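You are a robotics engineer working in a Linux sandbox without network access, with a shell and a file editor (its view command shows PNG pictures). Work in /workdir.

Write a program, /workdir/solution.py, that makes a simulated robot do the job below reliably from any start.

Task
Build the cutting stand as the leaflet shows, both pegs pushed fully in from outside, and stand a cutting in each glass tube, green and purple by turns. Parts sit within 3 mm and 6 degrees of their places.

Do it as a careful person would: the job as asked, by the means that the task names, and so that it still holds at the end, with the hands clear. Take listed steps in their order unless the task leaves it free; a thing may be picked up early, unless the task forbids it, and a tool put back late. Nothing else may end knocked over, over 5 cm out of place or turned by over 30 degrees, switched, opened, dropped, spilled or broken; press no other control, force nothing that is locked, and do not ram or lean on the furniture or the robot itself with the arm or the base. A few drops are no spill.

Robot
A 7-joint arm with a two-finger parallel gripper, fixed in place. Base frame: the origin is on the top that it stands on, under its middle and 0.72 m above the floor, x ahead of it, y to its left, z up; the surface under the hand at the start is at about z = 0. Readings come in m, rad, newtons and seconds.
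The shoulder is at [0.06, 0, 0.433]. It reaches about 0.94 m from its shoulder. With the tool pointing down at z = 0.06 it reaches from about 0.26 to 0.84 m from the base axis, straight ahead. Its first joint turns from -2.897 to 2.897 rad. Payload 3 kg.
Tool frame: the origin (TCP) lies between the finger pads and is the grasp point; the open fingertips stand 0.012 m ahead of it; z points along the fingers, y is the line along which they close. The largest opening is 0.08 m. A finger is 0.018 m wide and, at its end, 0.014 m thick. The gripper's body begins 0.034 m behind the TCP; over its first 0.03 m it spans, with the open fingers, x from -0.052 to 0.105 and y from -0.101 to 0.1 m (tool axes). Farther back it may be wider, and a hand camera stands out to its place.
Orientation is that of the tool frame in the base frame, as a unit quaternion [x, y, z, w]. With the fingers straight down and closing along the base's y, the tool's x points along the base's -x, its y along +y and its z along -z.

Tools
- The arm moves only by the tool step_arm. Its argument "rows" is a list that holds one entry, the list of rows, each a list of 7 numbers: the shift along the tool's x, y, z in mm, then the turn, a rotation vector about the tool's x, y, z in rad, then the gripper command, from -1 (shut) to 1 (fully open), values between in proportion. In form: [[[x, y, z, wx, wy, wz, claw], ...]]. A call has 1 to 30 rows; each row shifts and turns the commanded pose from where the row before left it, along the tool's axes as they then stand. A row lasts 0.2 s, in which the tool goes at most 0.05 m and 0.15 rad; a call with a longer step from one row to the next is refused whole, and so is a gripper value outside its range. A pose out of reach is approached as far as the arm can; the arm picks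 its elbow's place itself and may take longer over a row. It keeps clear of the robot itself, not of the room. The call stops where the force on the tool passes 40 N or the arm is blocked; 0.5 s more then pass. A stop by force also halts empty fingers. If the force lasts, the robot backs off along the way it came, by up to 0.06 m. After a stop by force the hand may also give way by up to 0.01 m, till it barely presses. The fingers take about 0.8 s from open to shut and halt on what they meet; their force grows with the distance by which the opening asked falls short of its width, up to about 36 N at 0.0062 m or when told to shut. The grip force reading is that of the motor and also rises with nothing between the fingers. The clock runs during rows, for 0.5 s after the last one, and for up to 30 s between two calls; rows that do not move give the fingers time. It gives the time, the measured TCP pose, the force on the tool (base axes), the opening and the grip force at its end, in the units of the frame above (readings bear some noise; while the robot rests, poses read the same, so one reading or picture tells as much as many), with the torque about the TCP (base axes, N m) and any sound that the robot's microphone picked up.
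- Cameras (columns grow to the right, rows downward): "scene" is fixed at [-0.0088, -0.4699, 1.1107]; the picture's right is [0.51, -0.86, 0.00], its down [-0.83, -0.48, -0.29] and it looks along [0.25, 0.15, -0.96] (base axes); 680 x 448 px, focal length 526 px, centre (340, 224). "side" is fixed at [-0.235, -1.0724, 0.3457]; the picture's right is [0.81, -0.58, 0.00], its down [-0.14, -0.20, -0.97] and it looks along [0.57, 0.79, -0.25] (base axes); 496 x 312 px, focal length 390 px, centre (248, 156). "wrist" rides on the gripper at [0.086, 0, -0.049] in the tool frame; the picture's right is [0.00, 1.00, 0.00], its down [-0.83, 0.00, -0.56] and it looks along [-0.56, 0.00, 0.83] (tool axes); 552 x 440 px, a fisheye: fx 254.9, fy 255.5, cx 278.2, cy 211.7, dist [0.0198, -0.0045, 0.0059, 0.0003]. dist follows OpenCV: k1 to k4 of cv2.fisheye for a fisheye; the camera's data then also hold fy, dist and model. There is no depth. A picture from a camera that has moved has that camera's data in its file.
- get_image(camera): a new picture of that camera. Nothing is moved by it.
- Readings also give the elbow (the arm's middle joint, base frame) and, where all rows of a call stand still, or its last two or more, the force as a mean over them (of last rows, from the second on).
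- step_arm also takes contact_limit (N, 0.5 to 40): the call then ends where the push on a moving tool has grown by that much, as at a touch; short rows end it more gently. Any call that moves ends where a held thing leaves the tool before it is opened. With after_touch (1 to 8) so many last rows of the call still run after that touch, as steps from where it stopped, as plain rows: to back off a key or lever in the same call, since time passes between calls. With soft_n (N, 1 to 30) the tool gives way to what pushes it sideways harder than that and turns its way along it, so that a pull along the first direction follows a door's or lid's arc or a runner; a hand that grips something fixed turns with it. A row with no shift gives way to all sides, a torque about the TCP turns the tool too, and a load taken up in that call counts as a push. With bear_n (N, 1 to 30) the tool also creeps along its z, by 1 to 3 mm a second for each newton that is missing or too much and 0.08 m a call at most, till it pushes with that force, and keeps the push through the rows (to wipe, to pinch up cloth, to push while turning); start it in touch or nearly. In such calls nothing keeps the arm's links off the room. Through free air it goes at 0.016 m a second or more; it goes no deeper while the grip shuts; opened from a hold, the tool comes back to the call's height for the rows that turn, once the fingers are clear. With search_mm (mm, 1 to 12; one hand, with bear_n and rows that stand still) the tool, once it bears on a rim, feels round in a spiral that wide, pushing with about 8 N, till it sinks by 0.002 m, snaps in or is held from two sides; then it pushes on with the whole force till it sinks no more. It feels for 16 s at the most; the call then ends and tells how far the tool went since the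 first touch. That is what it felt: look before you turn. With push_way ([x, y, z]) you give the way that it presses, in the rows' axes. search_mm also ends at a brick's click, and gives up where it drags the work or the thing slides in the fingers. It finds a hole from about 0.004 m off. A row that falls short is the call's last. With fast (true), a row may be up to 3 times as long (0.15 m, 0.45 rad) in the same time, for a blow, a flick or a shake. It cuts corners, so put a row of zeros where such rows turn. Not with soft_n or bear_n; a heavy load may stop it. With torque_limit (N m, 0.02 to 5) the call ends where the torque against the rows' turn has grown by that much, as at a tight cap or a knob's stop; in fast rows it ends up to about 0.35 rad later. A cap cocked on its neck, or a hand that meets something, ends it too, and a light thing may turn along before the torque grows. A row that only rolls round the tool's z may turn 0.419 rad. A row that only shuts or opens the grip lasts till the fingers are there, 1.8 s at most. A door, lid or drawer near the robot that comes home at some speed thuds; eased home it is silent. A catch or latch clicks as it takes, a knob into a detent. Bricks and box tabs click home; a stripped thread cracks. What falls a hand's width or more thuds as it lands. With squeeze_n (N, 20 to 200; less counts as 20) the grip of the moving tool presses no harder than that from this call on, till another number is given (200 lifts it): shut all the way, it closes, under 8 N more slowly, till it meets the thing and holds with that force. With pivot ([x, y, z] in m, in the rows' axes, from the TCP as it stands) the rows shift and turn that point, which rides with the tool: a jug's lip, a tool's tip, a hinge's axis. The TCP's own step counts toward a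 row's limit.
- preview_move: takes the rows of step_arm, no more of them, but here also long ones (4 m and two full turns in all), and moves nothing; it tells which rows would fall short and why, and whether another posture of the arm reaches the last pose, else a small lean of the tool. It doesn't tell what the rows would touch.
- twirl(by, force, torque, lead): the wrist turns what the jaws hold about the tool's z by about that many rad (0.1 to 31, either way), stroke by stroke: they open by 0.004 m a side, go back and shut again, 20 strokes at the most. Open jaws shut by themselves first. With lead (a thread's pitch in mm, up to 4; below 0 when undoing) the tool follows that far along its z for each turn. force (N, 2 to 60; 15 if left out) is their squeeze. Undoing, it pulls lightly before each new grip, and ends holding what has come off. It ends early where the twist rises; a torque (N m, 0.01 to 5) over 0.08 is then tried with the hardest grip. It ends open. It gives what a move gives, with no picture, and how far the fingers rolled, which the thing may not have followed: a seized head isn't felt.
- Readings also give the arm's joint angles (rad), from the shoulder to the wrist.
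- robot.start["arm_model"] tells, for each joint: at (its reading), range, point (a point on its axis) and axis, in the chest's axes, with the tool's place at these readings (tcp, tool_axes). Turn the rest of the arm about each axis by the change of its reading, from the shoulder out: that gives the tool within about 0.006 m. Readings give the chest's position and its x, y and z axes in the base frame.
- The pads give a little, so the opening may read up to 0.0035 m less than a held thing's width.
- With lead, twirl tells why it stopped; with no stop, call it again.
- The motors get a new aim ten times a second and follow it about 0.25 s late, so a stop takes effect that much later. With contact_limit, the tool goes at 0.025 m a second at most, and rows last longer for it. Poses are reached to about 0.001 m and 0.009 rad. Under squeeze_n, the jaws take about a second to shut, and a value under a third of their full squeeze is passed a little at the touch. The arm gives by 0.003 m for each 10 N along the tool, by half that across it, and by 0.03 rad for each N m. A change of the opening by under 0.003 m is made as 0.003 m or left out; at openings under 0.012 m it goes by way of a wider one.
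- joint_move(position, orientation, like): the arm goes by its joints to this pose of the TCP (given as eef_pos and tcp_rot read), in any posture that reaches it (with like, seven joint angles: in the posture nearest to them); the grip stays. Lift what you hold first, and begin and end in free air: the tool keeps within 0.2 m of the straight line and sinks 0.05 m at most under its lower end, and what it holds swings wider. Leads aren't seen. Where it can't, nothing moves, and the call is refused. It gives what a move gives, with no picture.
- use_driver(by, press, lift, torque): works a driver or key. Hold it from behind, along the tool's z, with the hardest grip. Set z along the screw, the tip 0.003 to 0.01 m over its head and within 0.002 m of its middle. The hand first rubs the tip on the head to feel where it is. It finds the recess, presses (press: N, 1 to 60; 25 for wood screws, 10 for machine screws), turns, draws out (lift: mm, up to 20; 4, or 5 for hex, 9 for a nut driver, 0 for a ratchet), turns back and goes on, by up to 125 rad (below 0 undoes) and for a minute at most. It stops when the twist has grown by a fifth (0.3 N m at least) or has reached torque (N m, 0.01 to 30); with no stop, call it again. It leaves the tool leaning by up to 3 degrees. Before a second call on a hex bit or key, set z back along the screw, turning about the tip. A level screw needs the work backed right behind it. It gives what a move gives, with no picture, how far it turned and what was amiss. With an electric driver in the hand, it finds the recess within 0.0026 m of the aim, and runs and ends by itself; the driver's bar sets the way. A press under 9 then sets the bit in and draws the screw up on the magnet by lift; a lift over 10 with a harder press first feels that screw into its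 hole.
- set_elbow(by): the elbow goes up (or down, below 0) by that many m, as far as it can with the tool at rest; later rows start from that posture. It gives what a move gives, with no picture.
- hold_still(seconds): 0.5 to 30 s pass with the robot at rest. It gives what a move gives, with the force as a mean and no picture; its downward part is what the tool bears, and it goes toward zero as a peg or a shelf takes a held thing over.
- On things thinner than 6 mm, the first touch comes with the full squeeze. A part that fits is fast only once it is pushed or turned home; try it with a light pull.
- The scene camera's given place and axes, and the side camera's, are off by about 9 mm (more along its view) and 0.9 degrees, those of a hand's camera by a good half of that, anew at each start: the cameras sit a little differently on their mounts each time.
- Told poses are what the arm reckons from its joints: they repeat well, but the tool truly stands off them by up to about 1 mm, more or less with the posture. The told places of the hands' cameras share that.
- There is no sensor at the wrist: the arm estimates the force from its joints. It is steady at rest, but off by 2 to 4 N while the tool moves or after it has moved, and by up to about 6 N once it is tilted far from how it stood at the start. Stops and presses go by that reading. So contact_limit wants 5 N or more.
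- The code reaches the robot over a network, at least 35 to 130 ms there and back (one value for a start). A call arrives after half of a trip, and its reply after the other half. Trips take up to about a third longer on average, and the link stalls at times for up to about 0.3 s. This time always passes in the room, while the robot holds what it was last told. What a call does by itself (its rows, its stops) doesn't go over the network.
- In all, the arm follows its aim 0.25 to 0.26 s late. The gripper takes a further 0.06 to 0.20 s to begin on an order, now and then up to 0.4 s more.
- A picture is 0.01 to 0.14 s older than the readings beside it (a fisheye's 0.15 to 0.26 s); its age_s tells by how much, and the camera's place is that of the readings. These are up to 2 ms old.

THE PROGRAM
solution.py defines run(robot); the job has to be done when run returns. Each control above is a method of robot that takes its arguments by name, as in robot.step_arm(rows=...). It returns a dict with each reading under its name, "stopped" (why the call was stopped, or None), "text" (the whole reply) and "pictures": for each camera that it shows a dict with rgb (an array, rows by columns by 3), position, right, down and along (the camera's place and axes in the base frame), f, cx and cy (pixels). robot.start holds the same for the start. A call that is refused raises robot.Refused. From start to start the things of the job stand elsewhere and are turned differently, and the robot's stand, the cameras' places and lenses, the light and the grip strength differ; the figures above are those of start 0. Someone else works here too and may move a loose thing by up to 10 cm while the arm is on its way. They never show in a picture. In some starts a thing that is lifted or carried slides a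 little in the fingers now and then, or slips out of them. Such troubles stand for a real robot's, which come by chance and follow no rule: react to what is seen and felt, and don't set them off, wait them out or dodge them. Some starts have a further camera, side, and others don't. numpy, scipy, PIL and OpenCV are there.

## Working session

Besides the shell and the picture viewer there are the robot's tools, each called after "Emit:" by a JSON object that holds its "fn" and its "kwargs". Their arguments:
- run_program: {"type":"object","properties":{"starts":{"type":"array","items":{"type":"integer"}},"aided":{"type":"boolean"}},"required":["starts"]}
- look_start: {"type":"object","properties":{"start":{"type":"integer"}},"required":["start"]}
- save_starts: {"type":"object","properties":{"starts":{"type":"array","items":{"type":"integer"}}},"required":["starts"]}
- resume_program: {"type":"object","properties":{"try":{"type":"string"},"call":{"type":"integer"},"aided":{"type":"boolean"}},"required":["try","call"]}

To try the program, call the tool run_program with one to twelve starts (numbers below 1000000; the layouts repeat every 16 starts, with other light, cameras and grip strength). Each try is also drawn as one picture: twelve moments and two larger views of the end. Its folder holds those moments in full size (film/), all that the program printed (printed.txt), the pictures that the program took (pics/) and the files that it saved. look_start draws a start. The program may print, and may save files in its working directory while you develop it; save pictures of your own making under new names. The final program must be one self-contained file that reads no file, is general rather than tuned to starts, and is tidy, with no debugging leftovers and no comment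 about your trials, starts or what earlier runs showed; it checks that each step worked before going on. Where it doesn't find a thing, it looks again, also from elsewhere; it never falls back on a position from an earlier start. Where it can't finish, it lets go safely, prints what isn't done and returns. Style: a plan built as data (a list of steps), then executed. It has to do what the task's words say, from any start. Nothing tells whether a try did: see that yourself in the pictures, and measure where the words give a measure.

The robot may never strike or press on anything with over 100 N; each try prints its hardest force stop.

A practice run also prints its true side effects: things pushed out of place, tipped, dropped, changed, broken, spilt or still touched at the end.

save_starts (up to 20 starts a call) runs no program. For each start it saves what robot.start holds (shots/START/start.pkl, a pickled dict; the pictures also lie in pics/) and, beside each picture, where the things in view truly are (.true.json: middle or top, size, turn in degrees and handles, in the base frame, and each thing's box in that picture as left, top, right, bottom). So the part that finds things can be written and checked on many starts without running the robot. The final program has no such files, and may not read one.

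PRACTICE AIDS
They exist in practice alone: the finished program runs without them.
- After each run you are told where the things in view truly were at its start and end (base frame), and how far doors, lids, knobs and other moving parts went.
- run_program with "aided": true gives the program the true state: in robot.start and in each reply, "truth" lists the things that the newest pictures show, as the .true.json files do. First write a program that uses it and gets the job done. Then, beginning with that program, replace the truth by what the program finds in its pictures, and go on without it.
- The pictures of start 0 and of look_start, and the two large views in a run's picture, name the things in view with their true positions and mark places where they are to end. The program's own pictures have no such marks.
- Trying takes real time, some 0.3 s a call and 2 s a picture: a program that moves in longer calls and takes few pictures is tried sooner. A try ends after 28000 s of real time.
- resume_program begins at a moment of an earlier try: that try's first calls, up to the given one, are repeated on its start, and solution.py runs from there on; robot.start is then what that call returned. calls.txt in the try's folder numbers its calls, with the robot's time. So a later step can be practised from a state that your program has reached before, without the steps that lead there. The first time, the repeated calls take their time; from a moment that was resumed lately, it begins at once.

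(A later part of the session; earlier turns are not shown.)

```bash
cd /workdir && cat src/75_work* 
```

```text
# ---------------------------------------------------------------- handling the parts

PLACED = spread([2, 2, 1.2], [0.25, 0.25, 1])           # the stand, as a close picture may show it
RESTING = spread([3, 3, 1], [0.7, 0.7, 4])              # a loose part, likewise
IN_HAND = spread([0.45, 0.3, 0.45], 0.35)               # a held part, in the tool's axes
PLAY = {"end": spread([0.4, 0.4, 0.2], [0.3, 0.6, 1]), "rail": spread([0.4, 0.4, 0.2], [0.5, 0.1, 0.15]),
        "peg": spread([2, 0.4, 0.4], [4, 2, 2]), "tube": spread([0.6, 0.6, 0.5], [0.5, 0.5, 1])}
# How things may have moved since the last look: a loose part, the stand, a part in the fingers.
NUDGES = mixes([steps(12, 2), steps(12, 2), 0], [0, 0, steps(8, 2)])
SHOVES = mixes([steps(20, 1), steps(5, 1), 0], [0, 0, steps(1.5, 0.5)])
SLIDES = mixes([steps(6, 1), 0, steps(6, 1)], [0, steps(12, 0.5), 0])
# Pushed along its length, the stand leans on its loose ends before it slides.
LEANS = np.concatenate([shove @ (np.eye(4) + np.multiply.outer(steps(0.08, 0.01), np.outer([1, 0, 0, 0], [0, 0, 1, 0])))
                        for shove in mixes([steps(12, 1), steps(2, 1), 0], [0, 0, steps(0.5, 0.5)])])
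# The opening (m) and the squeeze (N) that a grip asks for. A stem is held by its give, as a shut grip would crush it.
CLASPS = collections.defaultdict(lambda: (0.0, 200), tube=(0.0, 25), cutting=(0.0027, 200))


class Handler:
    """Takes parts, keeps track of them in the hand and lets them go."""

    def __init__(self, bench):
        self.bench, self.arm, self.base = bench, bench.arm, bench.base
        self.homes = {}         # where each part on the stand belongs, in the base's axes
        self.part = None        # the part in the hand ...
        self.grip = None        # ... the grip on it ...
        self.anchor = None      # ... and where it should be in the tool's axes
        self.view = None        # the last picture of the stand ...
        self.stand = None       # ... and its pose in it, with its lean
        self.way_out = []       # poses of the tool that lead back to free air
        self.missed = []        # things to be searched for
        self.close_ups = {}     # the last close pictures of the cutting that is to be taken next
        self.origins = {}       # where the things that may be slid aside stood at first
        self.put_off = set()    # the cuttings that have been left for later
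        self.snags = collections.Counter()      # how much oftener taking a part has failed than it was given more room

    def lose(self, body, why, stray=30):
        """Notes that a thing has to be searched for, and gives the trouble that this is."""
        if body is self.part:
            self.part = None
        else:
            self.bench.suspect(body, stray)
        self.homes.pop(body, None)
        self.bench.lose(body)
        self.missed.append(body)
        return Trouble(f"the {body.name} {why}")

    def holding(self):
        return self.arm.squeeze > 3 and abs(self.arm.width + 0.001 - self.grip.width) < 0.0035

    def check_hold(self):
        if self.part and not self.holding():
            raise self.lose(self.part, "slipped out of the fingers")

    def glide(self, corners, touch=12, speed=0.06):
        arrived = self.arm.glide(corners, speed, touch, rest=True)
        self.check_hold()
        return arrived

    def ease(self, corners, touch):
        """Glides, and takes the last bit slowly, as it ends close to something hard."""
        near = blend(corners[-1], corners[-2], min(0.005 / gap(*corners[-2:])[0], 1))
        return self.glide(corners[:-1] + [near], touch) and self.glide(corners[-1:], touch, 0.008)

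    def leave(self):
        """Takes the hand back to free air."""
        way, self.way_out = self.way_out, []
        for T in way:
            if not any(self.glide([T], touch) for touch in (10, 20)):
                raise Trouble("the hand is caught")

    # ------------------------------------------------------------ looking

    def recognise(self, part, views):
        """Measures where a loose part rests, and makes sure that the last of the views shows it there."""
        T, bodies, board = part.at(), self.bench.bodies, self.bench.board
        before = part.T, board.T
        if part.kind == "cutting":
            fit_cutting(part, views, bodies, spread([2, 2, 3], [1.5, 1.5, 10]))
            match = cutting_match(part, views[-1:], bodies)
        elif part.parent is board:      # its rack tells more of a glass tube's place than its own faint edges
            match, _ = track(board, self.bench.levelled(board), PLACED, NUDGES, views, bodies, [(part, part.T, PLAY["tube"])])
            part.T, board.T = inv(self.bench.levelled(board)) @ part.at(), self.bench.levelled(board)
        else:
            upright = inv(pose(T[:3, 3])) @ T
            match, _ = track(part, part.T, in_axes(T, RESTING), inv(upright) @ NUDGES @ upright, views, bodies)
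        note("recognise", part.name, match, show(inv(T) @ part.at()))  # dev
        if match.share < 0.5 or match.count < 4:
            part.T, board.T = before
            raise self.lose(part, "isn't where it was", 60)

    def examine(self, part):
        """Measures a loose part closely, from two sides."""
        views = []
        for _ in range(2):
            views.append(self.bench.look_at(self.bench.outline(part), 0.2, views, steep=0.4, stem=part.at()[:3, 2]))
        self.recognise(part, views)
        self.close_ups = {part: views}

    def measure_held(self, view):
        part, bodies, last = self.part, self.bench.bodies, self.part.T
        if part.kind == "cutting":
            pads = frame(self.grip.T[2, 3] * EZ, EZ, np.cross(self.anchor[1, :3], EZ))
            swivel = 1.5 if view.shows(carry(view.tool @ self.anchor, BARE[:1]), bodies)[0] else 0.1
            for wide in (spread([0.5, 0.4, 2.5], [0.7, swivel, 8]), spread([2, 0.4, 5], [1, 8, 16])):
                part.T = self.anchor
                match = fit_cutting(part, [view], bodies, wide, pads)
                if stem_shows(part, [view], bodies, 1):
                    break
            else:
                part.T = last
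        else:
            pieces = len(view.edges(part, bodies))
            if pieces < 8:
                return
            sags = pose(np.outer(np.arange(0, 26, 0.5) * MM, unit(self.arm.T[2, :3] * [-1, 0, -1])))
            for slides in {"peg": [SLIDES], "tube": [sags]}.get(part.kind, [sags, SLIDES]):
                match, slid = track(part, self.anchor, in_axes(part.T, IN_HAND), inv(part.T) @ slides @ part.T,
                                    [view], bodies, doubt=0.12 + 4 / pieces)
                if slid:
                    self.anchor = part.T
                if match.share > 0.7:
                    break
        note("    held", round(match.share, 2), match.count, show(part.T @ self.grip.T))  # dev

    def measure(self):
        """Looks, and measures the part in the hand and the stand with what is on it. Tells whether the stand showed."""
        view, bench, base = self.arm.look(), self.bench, self.base
        self.check_hold()
        if self.part:
            self.measure_held(view)
        jumps = LEANS if self.part and self.part.kind == "peg" else SHOVES
        riders = [(body, home, PLAY[body.kind]) for body, home in self.homes.items() if body.kind in PLAY]
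        before = {body: body.T for body in bench.group(base)}
        match, jumped = track(base, bench.levelled(base), PLACED, jumps, [view], bench.bodies, riders)
        upright = abs(base.T[2, 3] - BASE_TOP * MM) < 0.004 and np.abs(base.T[2, :2]).max() < 1.3 * DEG
        found = match.share > 0.55 and upright
        if not found:
            for body, T in before.items():
                body.T = T
        self.view, self.stand, (x, y, _, position) = view, base.T, base.T[:3].T
        base.T = frame(position, np.cross(x, y), x)
        note("    stand", round(match.share, 2), match.count, jumped, show(base.T), "lean", round(x @ self.stand[:3, 2] / DEG, 1))  # dev
        return found or match.count < 15

    def find_stand(self):
        """Makes sure that the stand is where it's thought to be, if need be by a look from elsewhere."""
        if not self.measure():
            last, q = self.base.T, self.arm.q
            trouble = self.lose(self.base, "has moved", 100)
            self.tidy_up()
            if self.base not in self.bench.bodies or gap(last, self.base.T)[0] > 0.005 or gap(last, self.base.T)[1] > 2 * DEG:
                raise trouble
            self.bench.go(q)
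            self.measure()

    # ------------------------------------------------------------ taking and letting go

    def come(self, q, opening):
        """Takes the empty hand to a posture, and sets its opening."""
        if opening < self.arm.opening:
            self.arm.jaws(opening)
        self.bench.go(q)
        if opening > self.arm.opening:
            self.arm.jaws(opening)

    def fetch(self, take):
        """Takes a part, unless a last look shows it too far from where the take was planned."""
        arm, part, grip = self.arm, take.part, take.grip
        planned = part.at() @ grip.T
        self.bench.tried.append(planned)
        if part.kind == "cutting":      # counted from shut, the jaws' steps lead to a stem's clasp without an overshoot
            arm.jaws(0.0, 200)
        self.come(take.q, grip.opening)
        views = self.close_ups.pop(part, []) + [arm.look()]
        self.recognise(part, views)
        tool = part.at() @ grip.T
        if part.kind in ("tube", "cutting"):
            tool = moved(planned, carry(part.at(), grip.T[2, 3] * EZ) - carry(planned @ inv(grip.T), grip.T[2, 3] * EZ))
        distance, angle = gap(planned, tool)
        if distance > 0.005 or angle > 6 * DEG:
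            self.close_ups = {part: views} if part.kind == "cutting" else {}
            self.bench.tried.pop()
            return
        self.way_out = shifted(tool, take.approach[::-1])
        self.snags[part] += 1
        self.ease(shifted(tool, take.approach + [0 * EZ]), 10)
        if gap(arm.T, tool)[0] > 0.003:
            raise self.lose(part, "couldn't be reached")
        arm.jaws(*CLASPS[part.kind])
        self.grip = grip
        note("width", arm.width, "squeeze", arm.squeeze, "off", show(inv(tool) @ arm.T))  # dev
        if not self.holding():
            arm.jaws(grip.opening)
            raise self.lose(part, "wasn't caught")
        self.anchor = pinched(part.kind, inv(arm.T) @ part.at(), grip)
        self.part, part.parent, part.T = part, arm.hand, self.anchor
        self.way_out = shifted(arm.aim, take.lift)
        self.leave()
        self.bench.tried.pop()
        self.snags[part] = 0

    def drag(self, body, slide):
        """Slides a large thing over the table."""
        arm, bench, self.grip = self.arm, self.bench, slide.grip
        self.come(slide.q, slide.grip.opening)
        match, _ = track(body, bench.levelled(body), PLACED, NUDGES, [arm.look()], bench.bodies)
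        note("drag", body.name, match, show(body.T), show(slide.goal))  # dev
        if match.share < 0.55:
            raise self.lose(body, "has moved", 100)
        tool = bench.levelled(body) @ slide.grip.T
        self.way_out = [moved(tool, 0.06 * EZ)]
        self.glide(self.way_out + [tool], 6)
        arm.jaws(*CLASPS[body.kind])
        note("width", arm.width, "squeeze", arm.squeeze, "off", show(inv(tool) @ arm.T))  # dev
        if self.holding():
            start = arm.T
            self.glide([slide.goal @ inv(bench.levelled(body)) @ arm.aim], 28)
            body.T = arm.T @ inv(start) @ body.T
        arm.jaws(slide.grip.opening)
        self.way_out = [moved(arm.aim, 0.06 * EZ)]
        self.lose(body, "was slid aside")

    def origin(self, body):
        return self.origins.setdefault(body, self.bench.levelled(body))

    def sweep(self, move):
        """Pushes a cutting aside with the fingertips; if they land on its stem, they roll it along."""
        arm, (above, down, across, up) = self.arm, move.tools
        self.bench.tried.append(down)
        self.come(move.q, 0.0)
        self.way_out = [above]
        self.glide([above, down @ spot(0, 0, 1.5 * move.rolls)], 7)
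        stroke = (across - down)[:3, 3]
        note("sweep", move.rolls, show(inv(down) @ arm.T), arm.force)  # dev
        if move.rolls:
            arm.wipe(stroke)
        else:
            self.glide([moved(arm.aim, stroke)], 8)
        note("swept", show(inv(across) @ arm.T), arm.force)  # dev
        arm.look()  # dev
        self.way_out = [moved(arm.aim, (up - across)[:3, 3])]

    def would_free(self, cutting, move, T, seat):
        """Whether a cutting could be taken if a move left it in this pose."""
        board = self.bench.board
        kept = cutting.parent, cutting.T, board.T
        cutting.parent, cutting.T, board.T = None, T, move.goal if isinstance(move, Slide) else board.T
        take, _ = self.choose([cutting], seat)
        cutting.parent, cutting.T, board.T = kept
        return take is not None

    def plan_loosening(self, cutting, seat):
        """The best move to give a cutting more room, its pose after that, and whether it can be taken then."""
        options = list(itertools.islice(Loosener(self.bench, cutting).moves(self.origin(self.bench.board)), 8))
        if not options:
            raise Trouble(f"no way to take the {cutting.name}")
        for move, worth, T in options:
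            if worth > -MM and self.would_free(cutting, move, T, seat):
                return move, T, True
        return options[0][0], options[0][2], False

    def loosen(self, cutting, seat):
        """Gives a cutting that the hand can't get at more room. If that looks hard, the other cuttings go first."""
        board, (move, T, frees) = self.bench.board, self.plan_loosening(cutting, seat)
        note("loosen", type(move).__name__, frees, show(inv(board.T) @ T))  # dev
        others = [part for part in self.bench.parts if part.kind == "cutting" and part.name != cutting.name and part not in self.homes]
        if others and not frees and cutting not in self.put_off:
            self.put_off.add(cutting)
            raise Trouble(f"the {cutting.name} is hard to get at")
        self.snags[cutting] = max(self.snags[cutting] - 1, -1)
        if isinstance(move, Slide):
            self.drag(board, move)
        else:
            self.sweep(move)
        cutting.parent, cutting.T, self.close_ups = None, T, {}
        self.lose(cutting, "was moved aside", 40)

    def plan_put(self, seat):
        """How to put the held part at a seat; None if it can't be done with this grip."""
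        return Planner(self.bench, self.part).best_put([self.grip._replace(T=inv(self.part.T))], seat)[1]

    def release(self, retreat, parent=None):
        part, self.part = self.part, None
        part.ride(parent)
        self.arm.jaws(self.grip.opening)
        self.way_out = shifted(self.arm.aim, retreat)

    def sink(self, bottom):
        """Lowers the held tube to a height, and feels for the hole wherever it bears on a rim."""
        def short():
            return self.part.at()[2, 3] - bottom

        self.glide([moved(self.arm.aim, -(short() + 0.003) * EZ)], 7)
        before = np.inf
        while 0.002 < short() < before - 0.004:
            before = short()
            note("  short", before / MM)  # dev
            self.arm.feel(-EZ)
            self.check_hold()
        if short() > 0.002:
            self.measure_held(self.arm.look())
        note("  short", short() / MM)  # dev
        if short() > 0.004:
            raise Trouble("the tube doesn't go in")

    def plan_parking(self, seat):
        """How to put the held part down; if it can be, such that a new grip then leads to the seat."""
        part, puts = self.part, []
        while len(puts) < 8 and (put := self.plan_put(Planner(self.bench, part).parking([put.goal for put in puts]))):
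            if seat is None or self.best_take(Body(part.name, part.shape, put.goal, kind=part.kind), seat, "seat"):
                return put
            puts.append(put)
        if not puts:
            raise Trouble(f"no place to put the {part.name} down")
        return puts[0]

    def park(self, seat=None):
        """Puts the held part down on the table, on its way to a seat."""
        part, put = self.part, self.plan_parking(seat)
        self.bench.go(put.q)
        self.check_hold()
        self.measure_held(self.arm.look())
        tool = put.goal @ inv(part.T)
        self.way_out = shifted(tool, put.way)
        if part.kind == "tube":
            self.glide(self.way_out, 7)
            self.sink(put.goal[2, 3])
        else:
            self.ease(self.way_out + [tool], 7)
        self.release(put.retreat)
        self.leave()
        self.lose(part, "was put down")

    def let_go(self):
        """Puts down what is still in the hand, if need be straight below, and takes the hand clear."""
        with contextlib.suppress(*self.arm.mishaps):
            self.leave()
            if self.part:
                self.park()
        if self.part:
            above = self.arm.aim
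            self.arm.glide([moved(above, -above[2, 3] * EZ)], touch=7)
            self.release([])
            self.arm.glide([above], touch=12)

    def tidy_up(self):
        """Takes the hand to free air, and finds what has been lost."""
        self.check_hold()
        self.leave()
        while self.missed:
            self.bench.search(self.missed.pop(0))

    def best_take(self, part, seat, purpose):
        """The best take of a part that leads to the seat, to a parking place, or to one by any grip that will hold."""
        planner = Planner(self.bench, part, grazing=purpose == "rescue" and part.kind == "cutting")
        if part.kind != "cutting":
            options = skewed_grips(part) if purpose == "rescue" else grips(part.kind)
        elif purpose == "rescue":
            options = scant_grips(part, planner.room, (0.8 + self.snags[part]) * MM)
        else:
            options = stem_grips(part)
        return options and planner.best_take(options, seat if purpose == "seat" else planner.parking())

    def choose(self, parts, seat):
        """The best take of one of these parts, if any, and whether it leads to the seat or only to a better place."""
        for purpose in ("seat", "parking", "rescue"):
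            takes = [take for part in parts if (take := self.best_take(part, seat, purpose))]
            if takes:
                return min(takes, key=lambda take: take.cost), purpose == "seat"
        return None, False

    def bring(self, name, seat):
        """Gets a part of this name into the hand, and gives the way to put it at the seat."""
        bench = self.bench
        for _ in range(14):
            self.tidy_up()
            if self.part:
                put = self.plan_put(seat) if self.part.name == name else None
                if put:
                    return put
                self.park(seat if self.part.name == name else None)
                continue
            loose = [part for part in bench.parts if part.name == name and part not in self.homes]
            known = [part for part in loose if part in bench.bodies]
            if not known and not bench.search(loose[0]):
                raise Trouble(f"the {name} is nowhere to be seen")
            known = known or loose[:1]
            take, direct = self.choose(known, seat)
            part = take.part if take else known[0]
            note("take", name, direct, take and (round(take.cost, 1), show(take.grip.T)))  # dev
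            if part.kind == "cutting" and part not in self.close_ups:
                self.examine(part)
            elif take:
                self.fetch(take)
                if self.part and not direct:
                    self.park(seat)
            elif part.kind == "cutting":
                self.loosen(part, seat)
            else:
                raise Trouble(f"no way to take the {name}")
        raise Trouble(f"the {name} can't be brought to its place")
```

```bash
cd /workdir && cat src/40_arm* src/55_plan* && tail -40 runs/054_start20023/log.txt | cut -c1-220
```

```text
# ---------------------------------------------------------------- driving the arm

WIDEST = 0.08
ROW_TIME = 0.2


class Arm:
    """The robot's controls, in terms of poses in the base frame."""

    def __init__(self, robot):
        self.robot = robot
        self.mishaps = (Trouble, robot.Refused, ValueError, LookupError)       # what may end a step early
        self.hand = Body("hand", None)
        self.mounts = collections.defaultdict(Mount)
        self._note(robot.start)
        self.aim = self.T       # the commanded pose, from which the next rows go on
        self.opening = min(self.width, WIDEST)
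        self.first = {name: self._view(name, picture) for name, picture in robot.start["pictures"].items()}
        self.at_rest = True

    @property
    def T(self):
        return self.hand.T

    def _note(self, reply):
        self.hand.T = pose(reply["eef_pos"])
        self.hand.T[:3, :3] = Rotation.from_quat(reply["tcp_rot"]).as_matrix()
        self.q, self.stopped = np.array(reply["joint angles"], float), reply.get("stopped")
        self.width, self.squeeze = reply["width"], reply["grasp_force"]
        self.force = np.array(reply["force"], float)  # dev
        self.hand.shape = hand_shape(round(self.width, 3))
        self.at_rest = False

    def _view(self, camera, picture):
        return View(picture, self.mounts[camera], self.T, round(self.width, 3))

    def _send(self, moves, **options):
        claw = float(np.clip(2 * self.opening / WIDEST - 1, -1, 1))
        rows = [[float(v) for v in move * [1e3, 1e3, 1e3, 1, 1, 1]] + [claw] for move in moves]
        self._note(self.robot.step_arm(rows=[rows], **options))

    def _arrived(self, aim):
        """Notes the commanded pose, unless the tool has stayed far from it."""
        distance, angle = gap(self.T, aim)
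        near = distance < 0.005 and angle < 0.04
        self.aim = aim if near else self.T
        return near

    def glide(self, corners, speed=0.06, touch=None, rest=False, **options):
        """Goes straight from pose to pose; touch (N) ends it at a contact. Tells whether it got there."""
        way = [self.aim] + list(corners)
        poses = line_up(way, speed * ROW_TIME, 0.06)
        moves = [twist(move) for move in inv(poses[:-1]) @ poses[1:]] + [np.zeros(6)] * (2 if rest else 0)
        if touch:
            options["contact_limit"] = touch
        for some in np.array_split(np.array(moves), -(-len(moves) // 30)):
            self._send(some, **options)
            if self.stopped:
                poses = line_up(way, 0.0003, 0.003)
                self._arrived(poses[np.argmin(((poses - self.T)[:, :3] ** 2 @ [0.01, 0.01, 0.01, 1]).sum(1))])
                return False
        self.at_rest = rest
        return self._arrived(way[-1])

    def land(self, T, tip, axis, tolerances):
        """Goes to T, and comes at it anew along an axis till a tip is as near to its place as the tolerances ask.

        tip is in the tool's axes; each tolerance is a direction, divided by the miss that is allowed along it.
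        """
        way = [T]
        for _ in range(8):
            self.aim = blend(self.aim, self.T, 0.4)
            if not self.glide(way, touch=10, rest=True):
                return False
            note("      land", (carry(self.T, tip) - carry(T, tip)) @ tolerances.T)  # dev
            if np.linalg.norm(tolerances @ (carry(self.T, tip) - carry(T, tip))) < 1:
                break
            way = [moved(T, 0.002 * axis), T]
        return True

    def feel(self, way):
        """Presses the held thing along a way and feels round for a hole, till it sinks no more."""
        self._send(np.zeros((2, 6)), bear_n=8, search_mm=4, push_way=(way @ self.T[:3, :3]).tolist())
        self.aim = self.T

    def wipe(self, stroke):
        """Goes along a stroke with the fingertips bearing lightly on what is under them."""
        count = int(np.linalg.norm(stroke) / 0.003) + 1
        move = np.append(stroke @ self.T[:3, :3] / count, np.zeros(3))
        self._send([0 * move] * 4 + [move] * count, bear_n=5)
        self.aim = self.T

    def jaws(self, opening, squeeze=None):
        self.opening = min(opening, WIDEST)
        self._send(np.zeros((3, 6)), **({"squeeze_n": squeeze} if squeeze else {}))
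        self.at_rest = True

    def swing(self, q):
        """Goes by its joints to this posture, in halves if the robot won't do it at once. Tells whether it got there."""
        T = forward(q)[0]
        try:
            self._note(self.robot.joint_move(position=T[:3, 3].tolist(), like=q.tolist(),
                                             orientation=Rotation.from_matrix(T[:3, :3]).as_quat().tolist()))
        except self.robot.Refused:
            return np.abs(q - self.q).max() > 0.6 and self.swing((self.q + q) / 2) and self.swing(q)
        self._arrived(T)
        return not self.stopped

    def look(self, camera="wrist"):
        if not self.at_rest:
            self._send(np.zeros((1, 6)))
            self.at_rest = True
        view = self._view(camera, self.robot.get_image(camera=camera)["pictures"][camera])
        self.hand.T = view.tool
        return view


# ---------------------------------------------------------------- ways to take a part and to put it

Take = collections.namedtuple("Take", "part grip approach lift q cost")
Put = collections.namedtuple("Put", "goal way retreat q cost")
Slide = collections.namedtuple("Slide", "grip goal q cost")
Seat = collections.namedtuple("Seat", "goals way")      # goals(grip) gives the part's poses and their costs
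# How near to the robot and to tall things the stand and the tray may be left, and how far they may be slid and turned.
LEEWAY = {"base": (0.105, 0.05, (0.02, 0.042, 0.065, 0.09), 36), "tray": (0.078, 0.0, (0.02, 0.042), 24)}
BOARD_MIDDLE = spot(0, 65, 0)


def shifted(T, shifts):
    return [moved(T, shift) for shift in shifts]


class Planner:
    """Finds how a part can be taken from where it is and put at a seat, with the bench as it stands."""

    def __init__(self, bench, part, grazing=False):
        """With grazing, the hand may just touch the table, the board and the leaflet."""
        self.bench, self.part = bench, part
        self.room = bench.room([part])
        if grazing:
            self.room.least[np.isin(self.room.kinds, ("table", "board", "leaflet"))] = -0.3 * MM
        self.outside = bench.room([part] + bench.group(bench.base) + [bench.board] * (part.kind == "tube"))
        self.brush = (4 if part.kind == "cutting" else 1) * MM      # how far the part's blocks may be cut into

    def hand_tightness(self, tools, options):
        """For tool poses, each with its grip, how tight it is for the open hand, and how far from upright."""
        cost = np.where(spare_reach(tools) > 0, 0.6 * np.arccos(-tools[:, 2, 2].clip(-1, 1)) ** 2, np.inf)
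        openings = np.array([grip.opening for grip in options])
        for opening in np.unique(openings):
            some = (openings == opening) & np.isfinite(cost)
            cost[some] += self.room.tightness(tools[some], hand_shape(opening))
        return cost

    def lifts(self):
        """Ways, as shifts, by which the part itself gets free: straight up, or a little up, aside and up."""
        T, shape = self.part.at(), self.part.shape
        resting = self.room.gaps(T[None], shape)[0].clip(None, 0) - 1.5 * self.brush

        def rise(shift, heights, clear):
            return next((shift + h * EZ for h in heights if self.room.gap(moved(T, shift + h * EZ)[None], shape)[0] > clear),
                        shift + heights[-1] * EZ)

        free = rise(0 * EZ, (0.012, 0.026, 0.048), 0.003)
        ways = [[free]] + [[free, free + far * heading(yaw_of(T) + angle * DEG)]
                           for far in (0.03, 0.06, 0.11) for angle in range(0, 360, 45)]
        found = []
        for way in ways:
            way = way + [rise(way[-1], (0.05, 0.075, 0.1, 0.13), SWING_MARGIN)]
            poses = line_up(shifted(T, [0 * EZ] + way), 0.006)
            cost = self.room.tightness(poses, shape, resting).max() + self.room.tightness(poses[-1:], shape)[0]
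            found.append((cost + (len(way) > 2) * (1 + 5 * np.linalg.norm(way[1][:2])), way))
        return sorted((entry for entry in found if np.isfinite(entry[0])), key=lambda entry: entry[0])

    def ways_out(self, tool, hand, T, more=()):
        """The ways, as shifts, by which the open hand gets clear of the part at T, each with its cost."""
        own, back = Room([Body("own", self.part.shape, T)]), -tool[:3, 2]
        if self.part.kind == "cutting" and T[2, 2] > 0.7:       # a rising hand would lift it by its leaves
            level = unit(back * [1, 1, 0])
            ways = [[0.06 * level], [0.045 * level, 0.045 * level + 0.06 * back], [0.045 * level, 0.045 * level + 0.07 * EZ]]
        else:
            ways = [[0.06 * back], [0.06 * EZ], [0.025 * back, 0.025 * back + 0.06 * EZ]]
        for way in (*ways, *more):
            poses = line_up(shifted(tool, [0 * EZ] + way), 0.006)
            cost, gaps = self.room.tightness(poses, hand)[2:].max(), own.gap(poses, hand)
            if np.isfinite(cost) and gaps.min() > min(gaps[0], 0) - self.brush and self.room.gap(poses[-1:], hand)[0] > 0.005:
                yield cost, way

    def take(self, grip, lifts):
        """How to come at the part with a grip and to lift it; None where that can't be done."""
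        tool, hand = self.part.at() @ grip.T, hand_shape(grip.opening)
        for extra, lift in lifts:
            tight = self.room.tightness(line_up(shifted(tool, [0 * EZ] + lift), 0.008), hand_shape(grip.width))
            if np.isfinite(tight.max()):
                for cost, way in self.ways_out(tool, hand, self.part.at(), [lift]):
                    effort, q = self.room.posture_path(shifted(tool, way[::-1] + [0 * EZ] + lift), [(hand, np.eye(4))])
                    if q is not None:
                        return Take(self.part, grip, way[::-1], lift, q[0], extra + tight[2:].max() + cost + effort)
                return None
        return None

    def put(self, grip, goal, way):
        """How to bring the part to a goal along a way of shifts, and to leave it there; None where that can't be done."""
        tool, shape = goal @ grip.T, self.part.shape
        loads = [(hand_shape(grip.width), np.eye(4)), (shape, inv(grip.T))]
        poses = line_up(shifted(tool, way + [0 * EZ]), 0.008)
        resting = self.outside.gaps(goal[None], shape)[0].clip(0) - 2 * MM
        tight = self.room.tightness(poses, loads[0][0]).max() + self.outside.tightness(poses @ loads[1][1], shape, resting).max()
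        if np.isfinite(tight):
            for cost, retreat in self.ways_out(tool, hand_shape(grip.opening), goal):
                effort, q = self.room.posture_path(shifted(tool, way + [0 * EZ] + retreat), loads)
                return None if q is None else Put(goal, way, retreat, q[0], tight + cost + effort)
        return None

    def goals(self, options, seat):
        """Every pair of a grip and a goal at which the hand has room, as (cost, index of the grip, goal)."""
        entries = [(cost, index, goal) for index, grip in enumerate(options) for goal, cost in zip(*seat.goals(grip))]
        costs, indices, goals = (np.array(column) for column in zip(*entries))
        tools = goals @ np.array([grip.T for grip in options])[indices]
        costs = costs + self.hand_tightness(tools, [options[index] for index in indices])
        return [entry for entry in zip(costs, indices, goals) if np.isfinite(entry[0])]

    def best_put(self, options, seat):
        """The best of these grips for putting the part at a seat, and how to do it; (None, None) if none will do."""
        grip, best = None, None
        for cost, index, goal in sorted(self.goals(options, seat), key=lambda entry: entry[0]):
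            if best and cost > best.cost - 0.1:
                break
            put = self.put(options[index], goal, seat.way)
            if put and (not best or cost + put.cost < best.cost):
                grip, best = options[index], put._replace(cost=cost + put.cost)
        return grip, best

    def best_take(self, options, seat):
        """The best way to take the part such that it can then be put at the seat; None if there is none."""
        tools, lifts, own = self.part.at() @ np.array([grip.T for grip in options]), self.lifts(), Room([self.part])
        costs = np.array([grip.cost for grip in options]) + self.hand_tightness(tools, options)
        for failed in self.bench.tried:
            costs += 2 * np.exp(-np.linalg.norm((tools - failed)[:, :3] * [2, 2, 2, 40], axis=(1, 2)))
        order = [index for index in np.argsort(costs)[:np.isfinite(costs).sum()]
                 if own.gap(tools[index, None], hand_shape(options[index].opening))[0] > MM - self.brush]
        takes, puts, best, tried = {}, {}, None, 0
        for batch in np.array_split(order, len(order) // 120 + 1) if order and lifts else ():
            if best:
                break
            pairs = [(costs[batch[k]] + cost, batch[k], goal) for cost, k, goal in self.goals([options[i] for i in batch], seat)]
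            for cost, index, goal in sorted(pairs, key=lambda entry: entry[0]):
                if best and (cost > best.cost - 0.5 or tried > 60):
                    break
                key = np.round(goal @ options[index].T, 3).tobytes()
                if takes.get(index, True) is None or puts.get(key, True) is None:
                    continue
                tried += bool(best)
                if index not in takes:
                    takes[index] = self.take(options[index], lifts)
                if takes[index] and key not in puts:
                    puts[key] = self.put(options[index], goal, seat.way)
                if takes[index] and puts[key] and (not best or cost + takes[index].cost + puts[key].cost < best.cost):
                    best = takes[index]._replace(cost=cost + takes[index].cost + puts[key].cost)
        return best

    def slide(self, options, goal):
        """The best way to slide the part over the table to a goal with one of these grips; None if there is none."""
        group, found = self.bench.group(self.part), []
        room, riders = self.bench.room(group), Room(group[1:] + [self.bench.table])
        for grip in options:
            hand, (start, end) = hand_shape(grip.opening), np.array([self.part.at(), goal]) @ grip.T
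            corners = [moved(start, 0.06 * EZ), start, end, moved(end, 0.06 * EZ)]
            cost = grip.cost + room.tightness(line_up(corners), hand).max() + riders.tightness(start[None], hand)[0]
            effort, q = room.posture_path(corners, [(hand, np.eye(4))]) if np.isfinite(cost) else (np.inf, None)
            if q is not None:
                found.append(Slide(grip, goal, q[0], cost + effort))
        return min(found, key=lambda slide: slide.cost, default=None)

    def free_slide(self, goals):
        """The slide to the first of these goals that the part gets to without running into anything; or None."""
        room = self.bench.room(self.bench.group(self.part) + [self.bench.table])
        for goal in goals:
            gaps = room.gap(line_up([self.part.T, goal], 0.005, 0.03), self.part.shape)
            slide = gaps.min() >= min(gaps[0], 0.01) and gaps[-1] > 0.01 and self.slide(grips(self.part.kind), goal)
            if slide:
                return slide
        return None

    def elbow_room(self, origin, points):
        """A short slide that gives these points of the part (mm) more room; None if they have enough."""
        bench, T, (from_robot, from_others, reaches, turn) = self.bench, self.part.T, LEEWAY[self.part.kind]
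        goals = np.array([T] + [moved(origin @ turned(yaw * DEG), far * heading(way * DEG))
                                for far in reaches for way in range(0, 360, 30) for yaw in steps(turn, 6)])
        places = (np.array([[x, y, 0, 1000] for x, y in points]) * MM @ goals.transpose(0, 2, 1))[..., :3] * [1, 1, 0] + 0.09 * EZ
        tall = [body for body in bench.bodies if body.kind in ("tube", "leaflet", "cutting")]
        robot, others = (ball_gaps(places, np.zeros(len(points)), Room(bodies).blocks).min(2) for bodies in ([bench.mounting], tall))
        if robot[0].min() > from_robot and others[0].min() >= from_others:
            return None
        cost = (((from_robot + 0.045 - robot).clip(0) / 0.03) ** 2 + ((0.08 - others).clip(0) / 0.03) ** 2).sum(1)
        cost += (((np.linalg.norm(places, axis=-1) - 0.67).clip(0) / 0.04) ** 2).sum(1)
        cost += np.linalg.norm((goals - T)[:, :3] * [0.5, 0.5, 0, 8], axis=(1, 2))
        return self.free_slide(goals[np.argsort(cost)[:(cost < cost[0] - 1).sum()]])

    def way_back(self, origin):
        """A slide that takes the board back to its first pose, or else nearer to it; None if it is near enough."""
        def strayed(T):
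            return np.linalg.norm(gap(origin @ BOARD_MIDDLE, T @ BOARD_MIDDLE) / np.array([0.03, 18 * DEG]))

        now = strayed(self.part.T)
        goals = [origin @ BOARD_MIDDLE @ pose(far * heading(way * DEG), yaw * DEG * EZ) @ inv(BOARD_MIDDLE)
                 for far in (0, 0.012, 0.024, 0.04, 0.06) for way in range(0, 360, 30 if far else 360) for yaw in steps(60, 7.5)]
        return None if now < 1 else self.free_slide(sorted((T for T in goals if strayed(T) < now - 0.4), key=strayed))

    def parking(self, shunned=()):
        """A seat on a free part of the table, unlike the shunned poses, or for a tube in its rack."""
        bench, part = self.bench, self.part
        if part.kind == "tube":
            holes = [bench.board.T @ spot(x, 0, SHEET + 1, yaw) for x in RACK_HOLES for yaw in range(0, 360, 30)]
            return Seat(lambda grip: (holes, np.zeros(len(holes))), [0.125 * EZ])
        row = np.linspace(bench.tray.T[:3, 3], bench.board.T[:3, 3], 16)
        spots = (row[:, None] + np.outer(steps(0.24, 0.04), bench.board.T[:3, 1])).reshape(-1, 3) * [1, 1, 0]
        free = ball_gaps(spots[:, None] + 0.03 * EZ, np.zeros(1), bench.room([part, bench.table]).blocks).min((1, 2))
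        cost = ((np.linalg.norm(spots, axis=1) - 0.52) / 0.15) ** 2 + ((0.17 - free).clip(0) / 0.03) ** 2
        up = part.at()[2, :3]
        if part.kind != "cutting":
            ups = [np.round(up / np.abs(up).max() / 1.999)]
        else:
            ups = np.array([unit(up * [1, 1, 0])] if abs(up[2]) < 0.7 else [EX, -EX, EY, -EY]) + 0.08 * EZ
        goals, costs = [], []
        for up, index, yaw in itertools.product(ups, np.argsort(cost)[:4], np.arange(12) * 30 * DEG):
            T = turned(yaw) @ inv(frame((0, 0, 0), up, np.roll(up, 1)))
            middles, axes, half = placed(T[None], part.shape)
            lowest = (middles[:, 2] - (np.abs(axes[:, 2]) * half).sum(1)).min()
            for drop in np.array([1.2, 7, 14, 24]) * MM:
                goals.append(moved(T, spots[index] - middles[0] * [1, 1, 0] + (drop - lowest) * EZ))
                costs.append(cost[index] - 30 * lowest + 300 * drop + (part.kind == "cutting") * (1 + T[:3, 2] @ unit(spots[index])))
        for T in shunned:
            costs = costs + 4 * np.exp(-np.linalg.norm((goals - T)[:, :2] * [1.5, 1.5, 1.5, 8], axis=(1, 2)))
        return Seat(lambda grip: (goals, costs), [0.06 * EZ])
[251] === step tube 3 in the stand t 403.6 cpu 54
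!! tube 3 in the stand: no free way for the arm
[251] === step tube 4 in the stand t 403.6 cpu 55
!! tube 4 in the stand: no free way for the arm
[251] === step tube 5 in the stand t 403.6 cpu 56
!! tube 5 in the stand: no free way for the arm
[251] === step tube 1 in the stand t 403.6 cpu 57
!! tube 1 in the stand: no free way for the arm
[251] === step tube 2 in the stand t 403.6 cpu 58
!! tube 2 in the stand: no free way for the arm
[251] === step tube 3 in the stand t 403.6 cpu 59
!! tube 3 in the stand: no free way for the arm
[251] === step tube 4 in the stand t 403.6 cpu 60
!! tube 4 in the stand: no free way for the arm
[251] === step tube 5 in the stand t 403.6 cpu 62
!! tube 5 in the stand: no free way for the arm
[251] === step tube 1 in the stand t 403.6 cpu 63
!! tube 1 in the stand: no free way for the arm
[251] === step tube 2 in the stand t 403.6 cpu 64
!! tube 2 in the stand: no free way for the arm
[251] === step tube 3 in the stand t 403.6 cpu 65
!! tube 3 in the stand: no free way for the arm
[251] === step tube 4 in the stand t 403.6 cpu 66
!! tube 4 in the stand: no free way for the arm
[251] === step tube 5 in the stand t 403.6 cpu 67
!! tube 5 in the stand: no free way for the arm
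!! Traceback (most recent call last):
  File "solution.py", line 2932, in run
    _run(_Rec(robot))
    ~~~~^^^^^^^^^^^^^
  File "solution.py", line 2875, in run
    failed = work_through(stage, builder)
  File "solution.py", line 2859, in work_through
    checkpoint(builder, step)  # dev
    ~~~~~~~~~~^^^^^^^^^^^^^^^
  File "solution.py", line 2908, in checkpoint
    if len(_OUT) > _CAP: raise RuntimeError('cap')
                         ^^^^^^^^^^^^^^^^^^^^^^^^^
RuntimeError: cap
```

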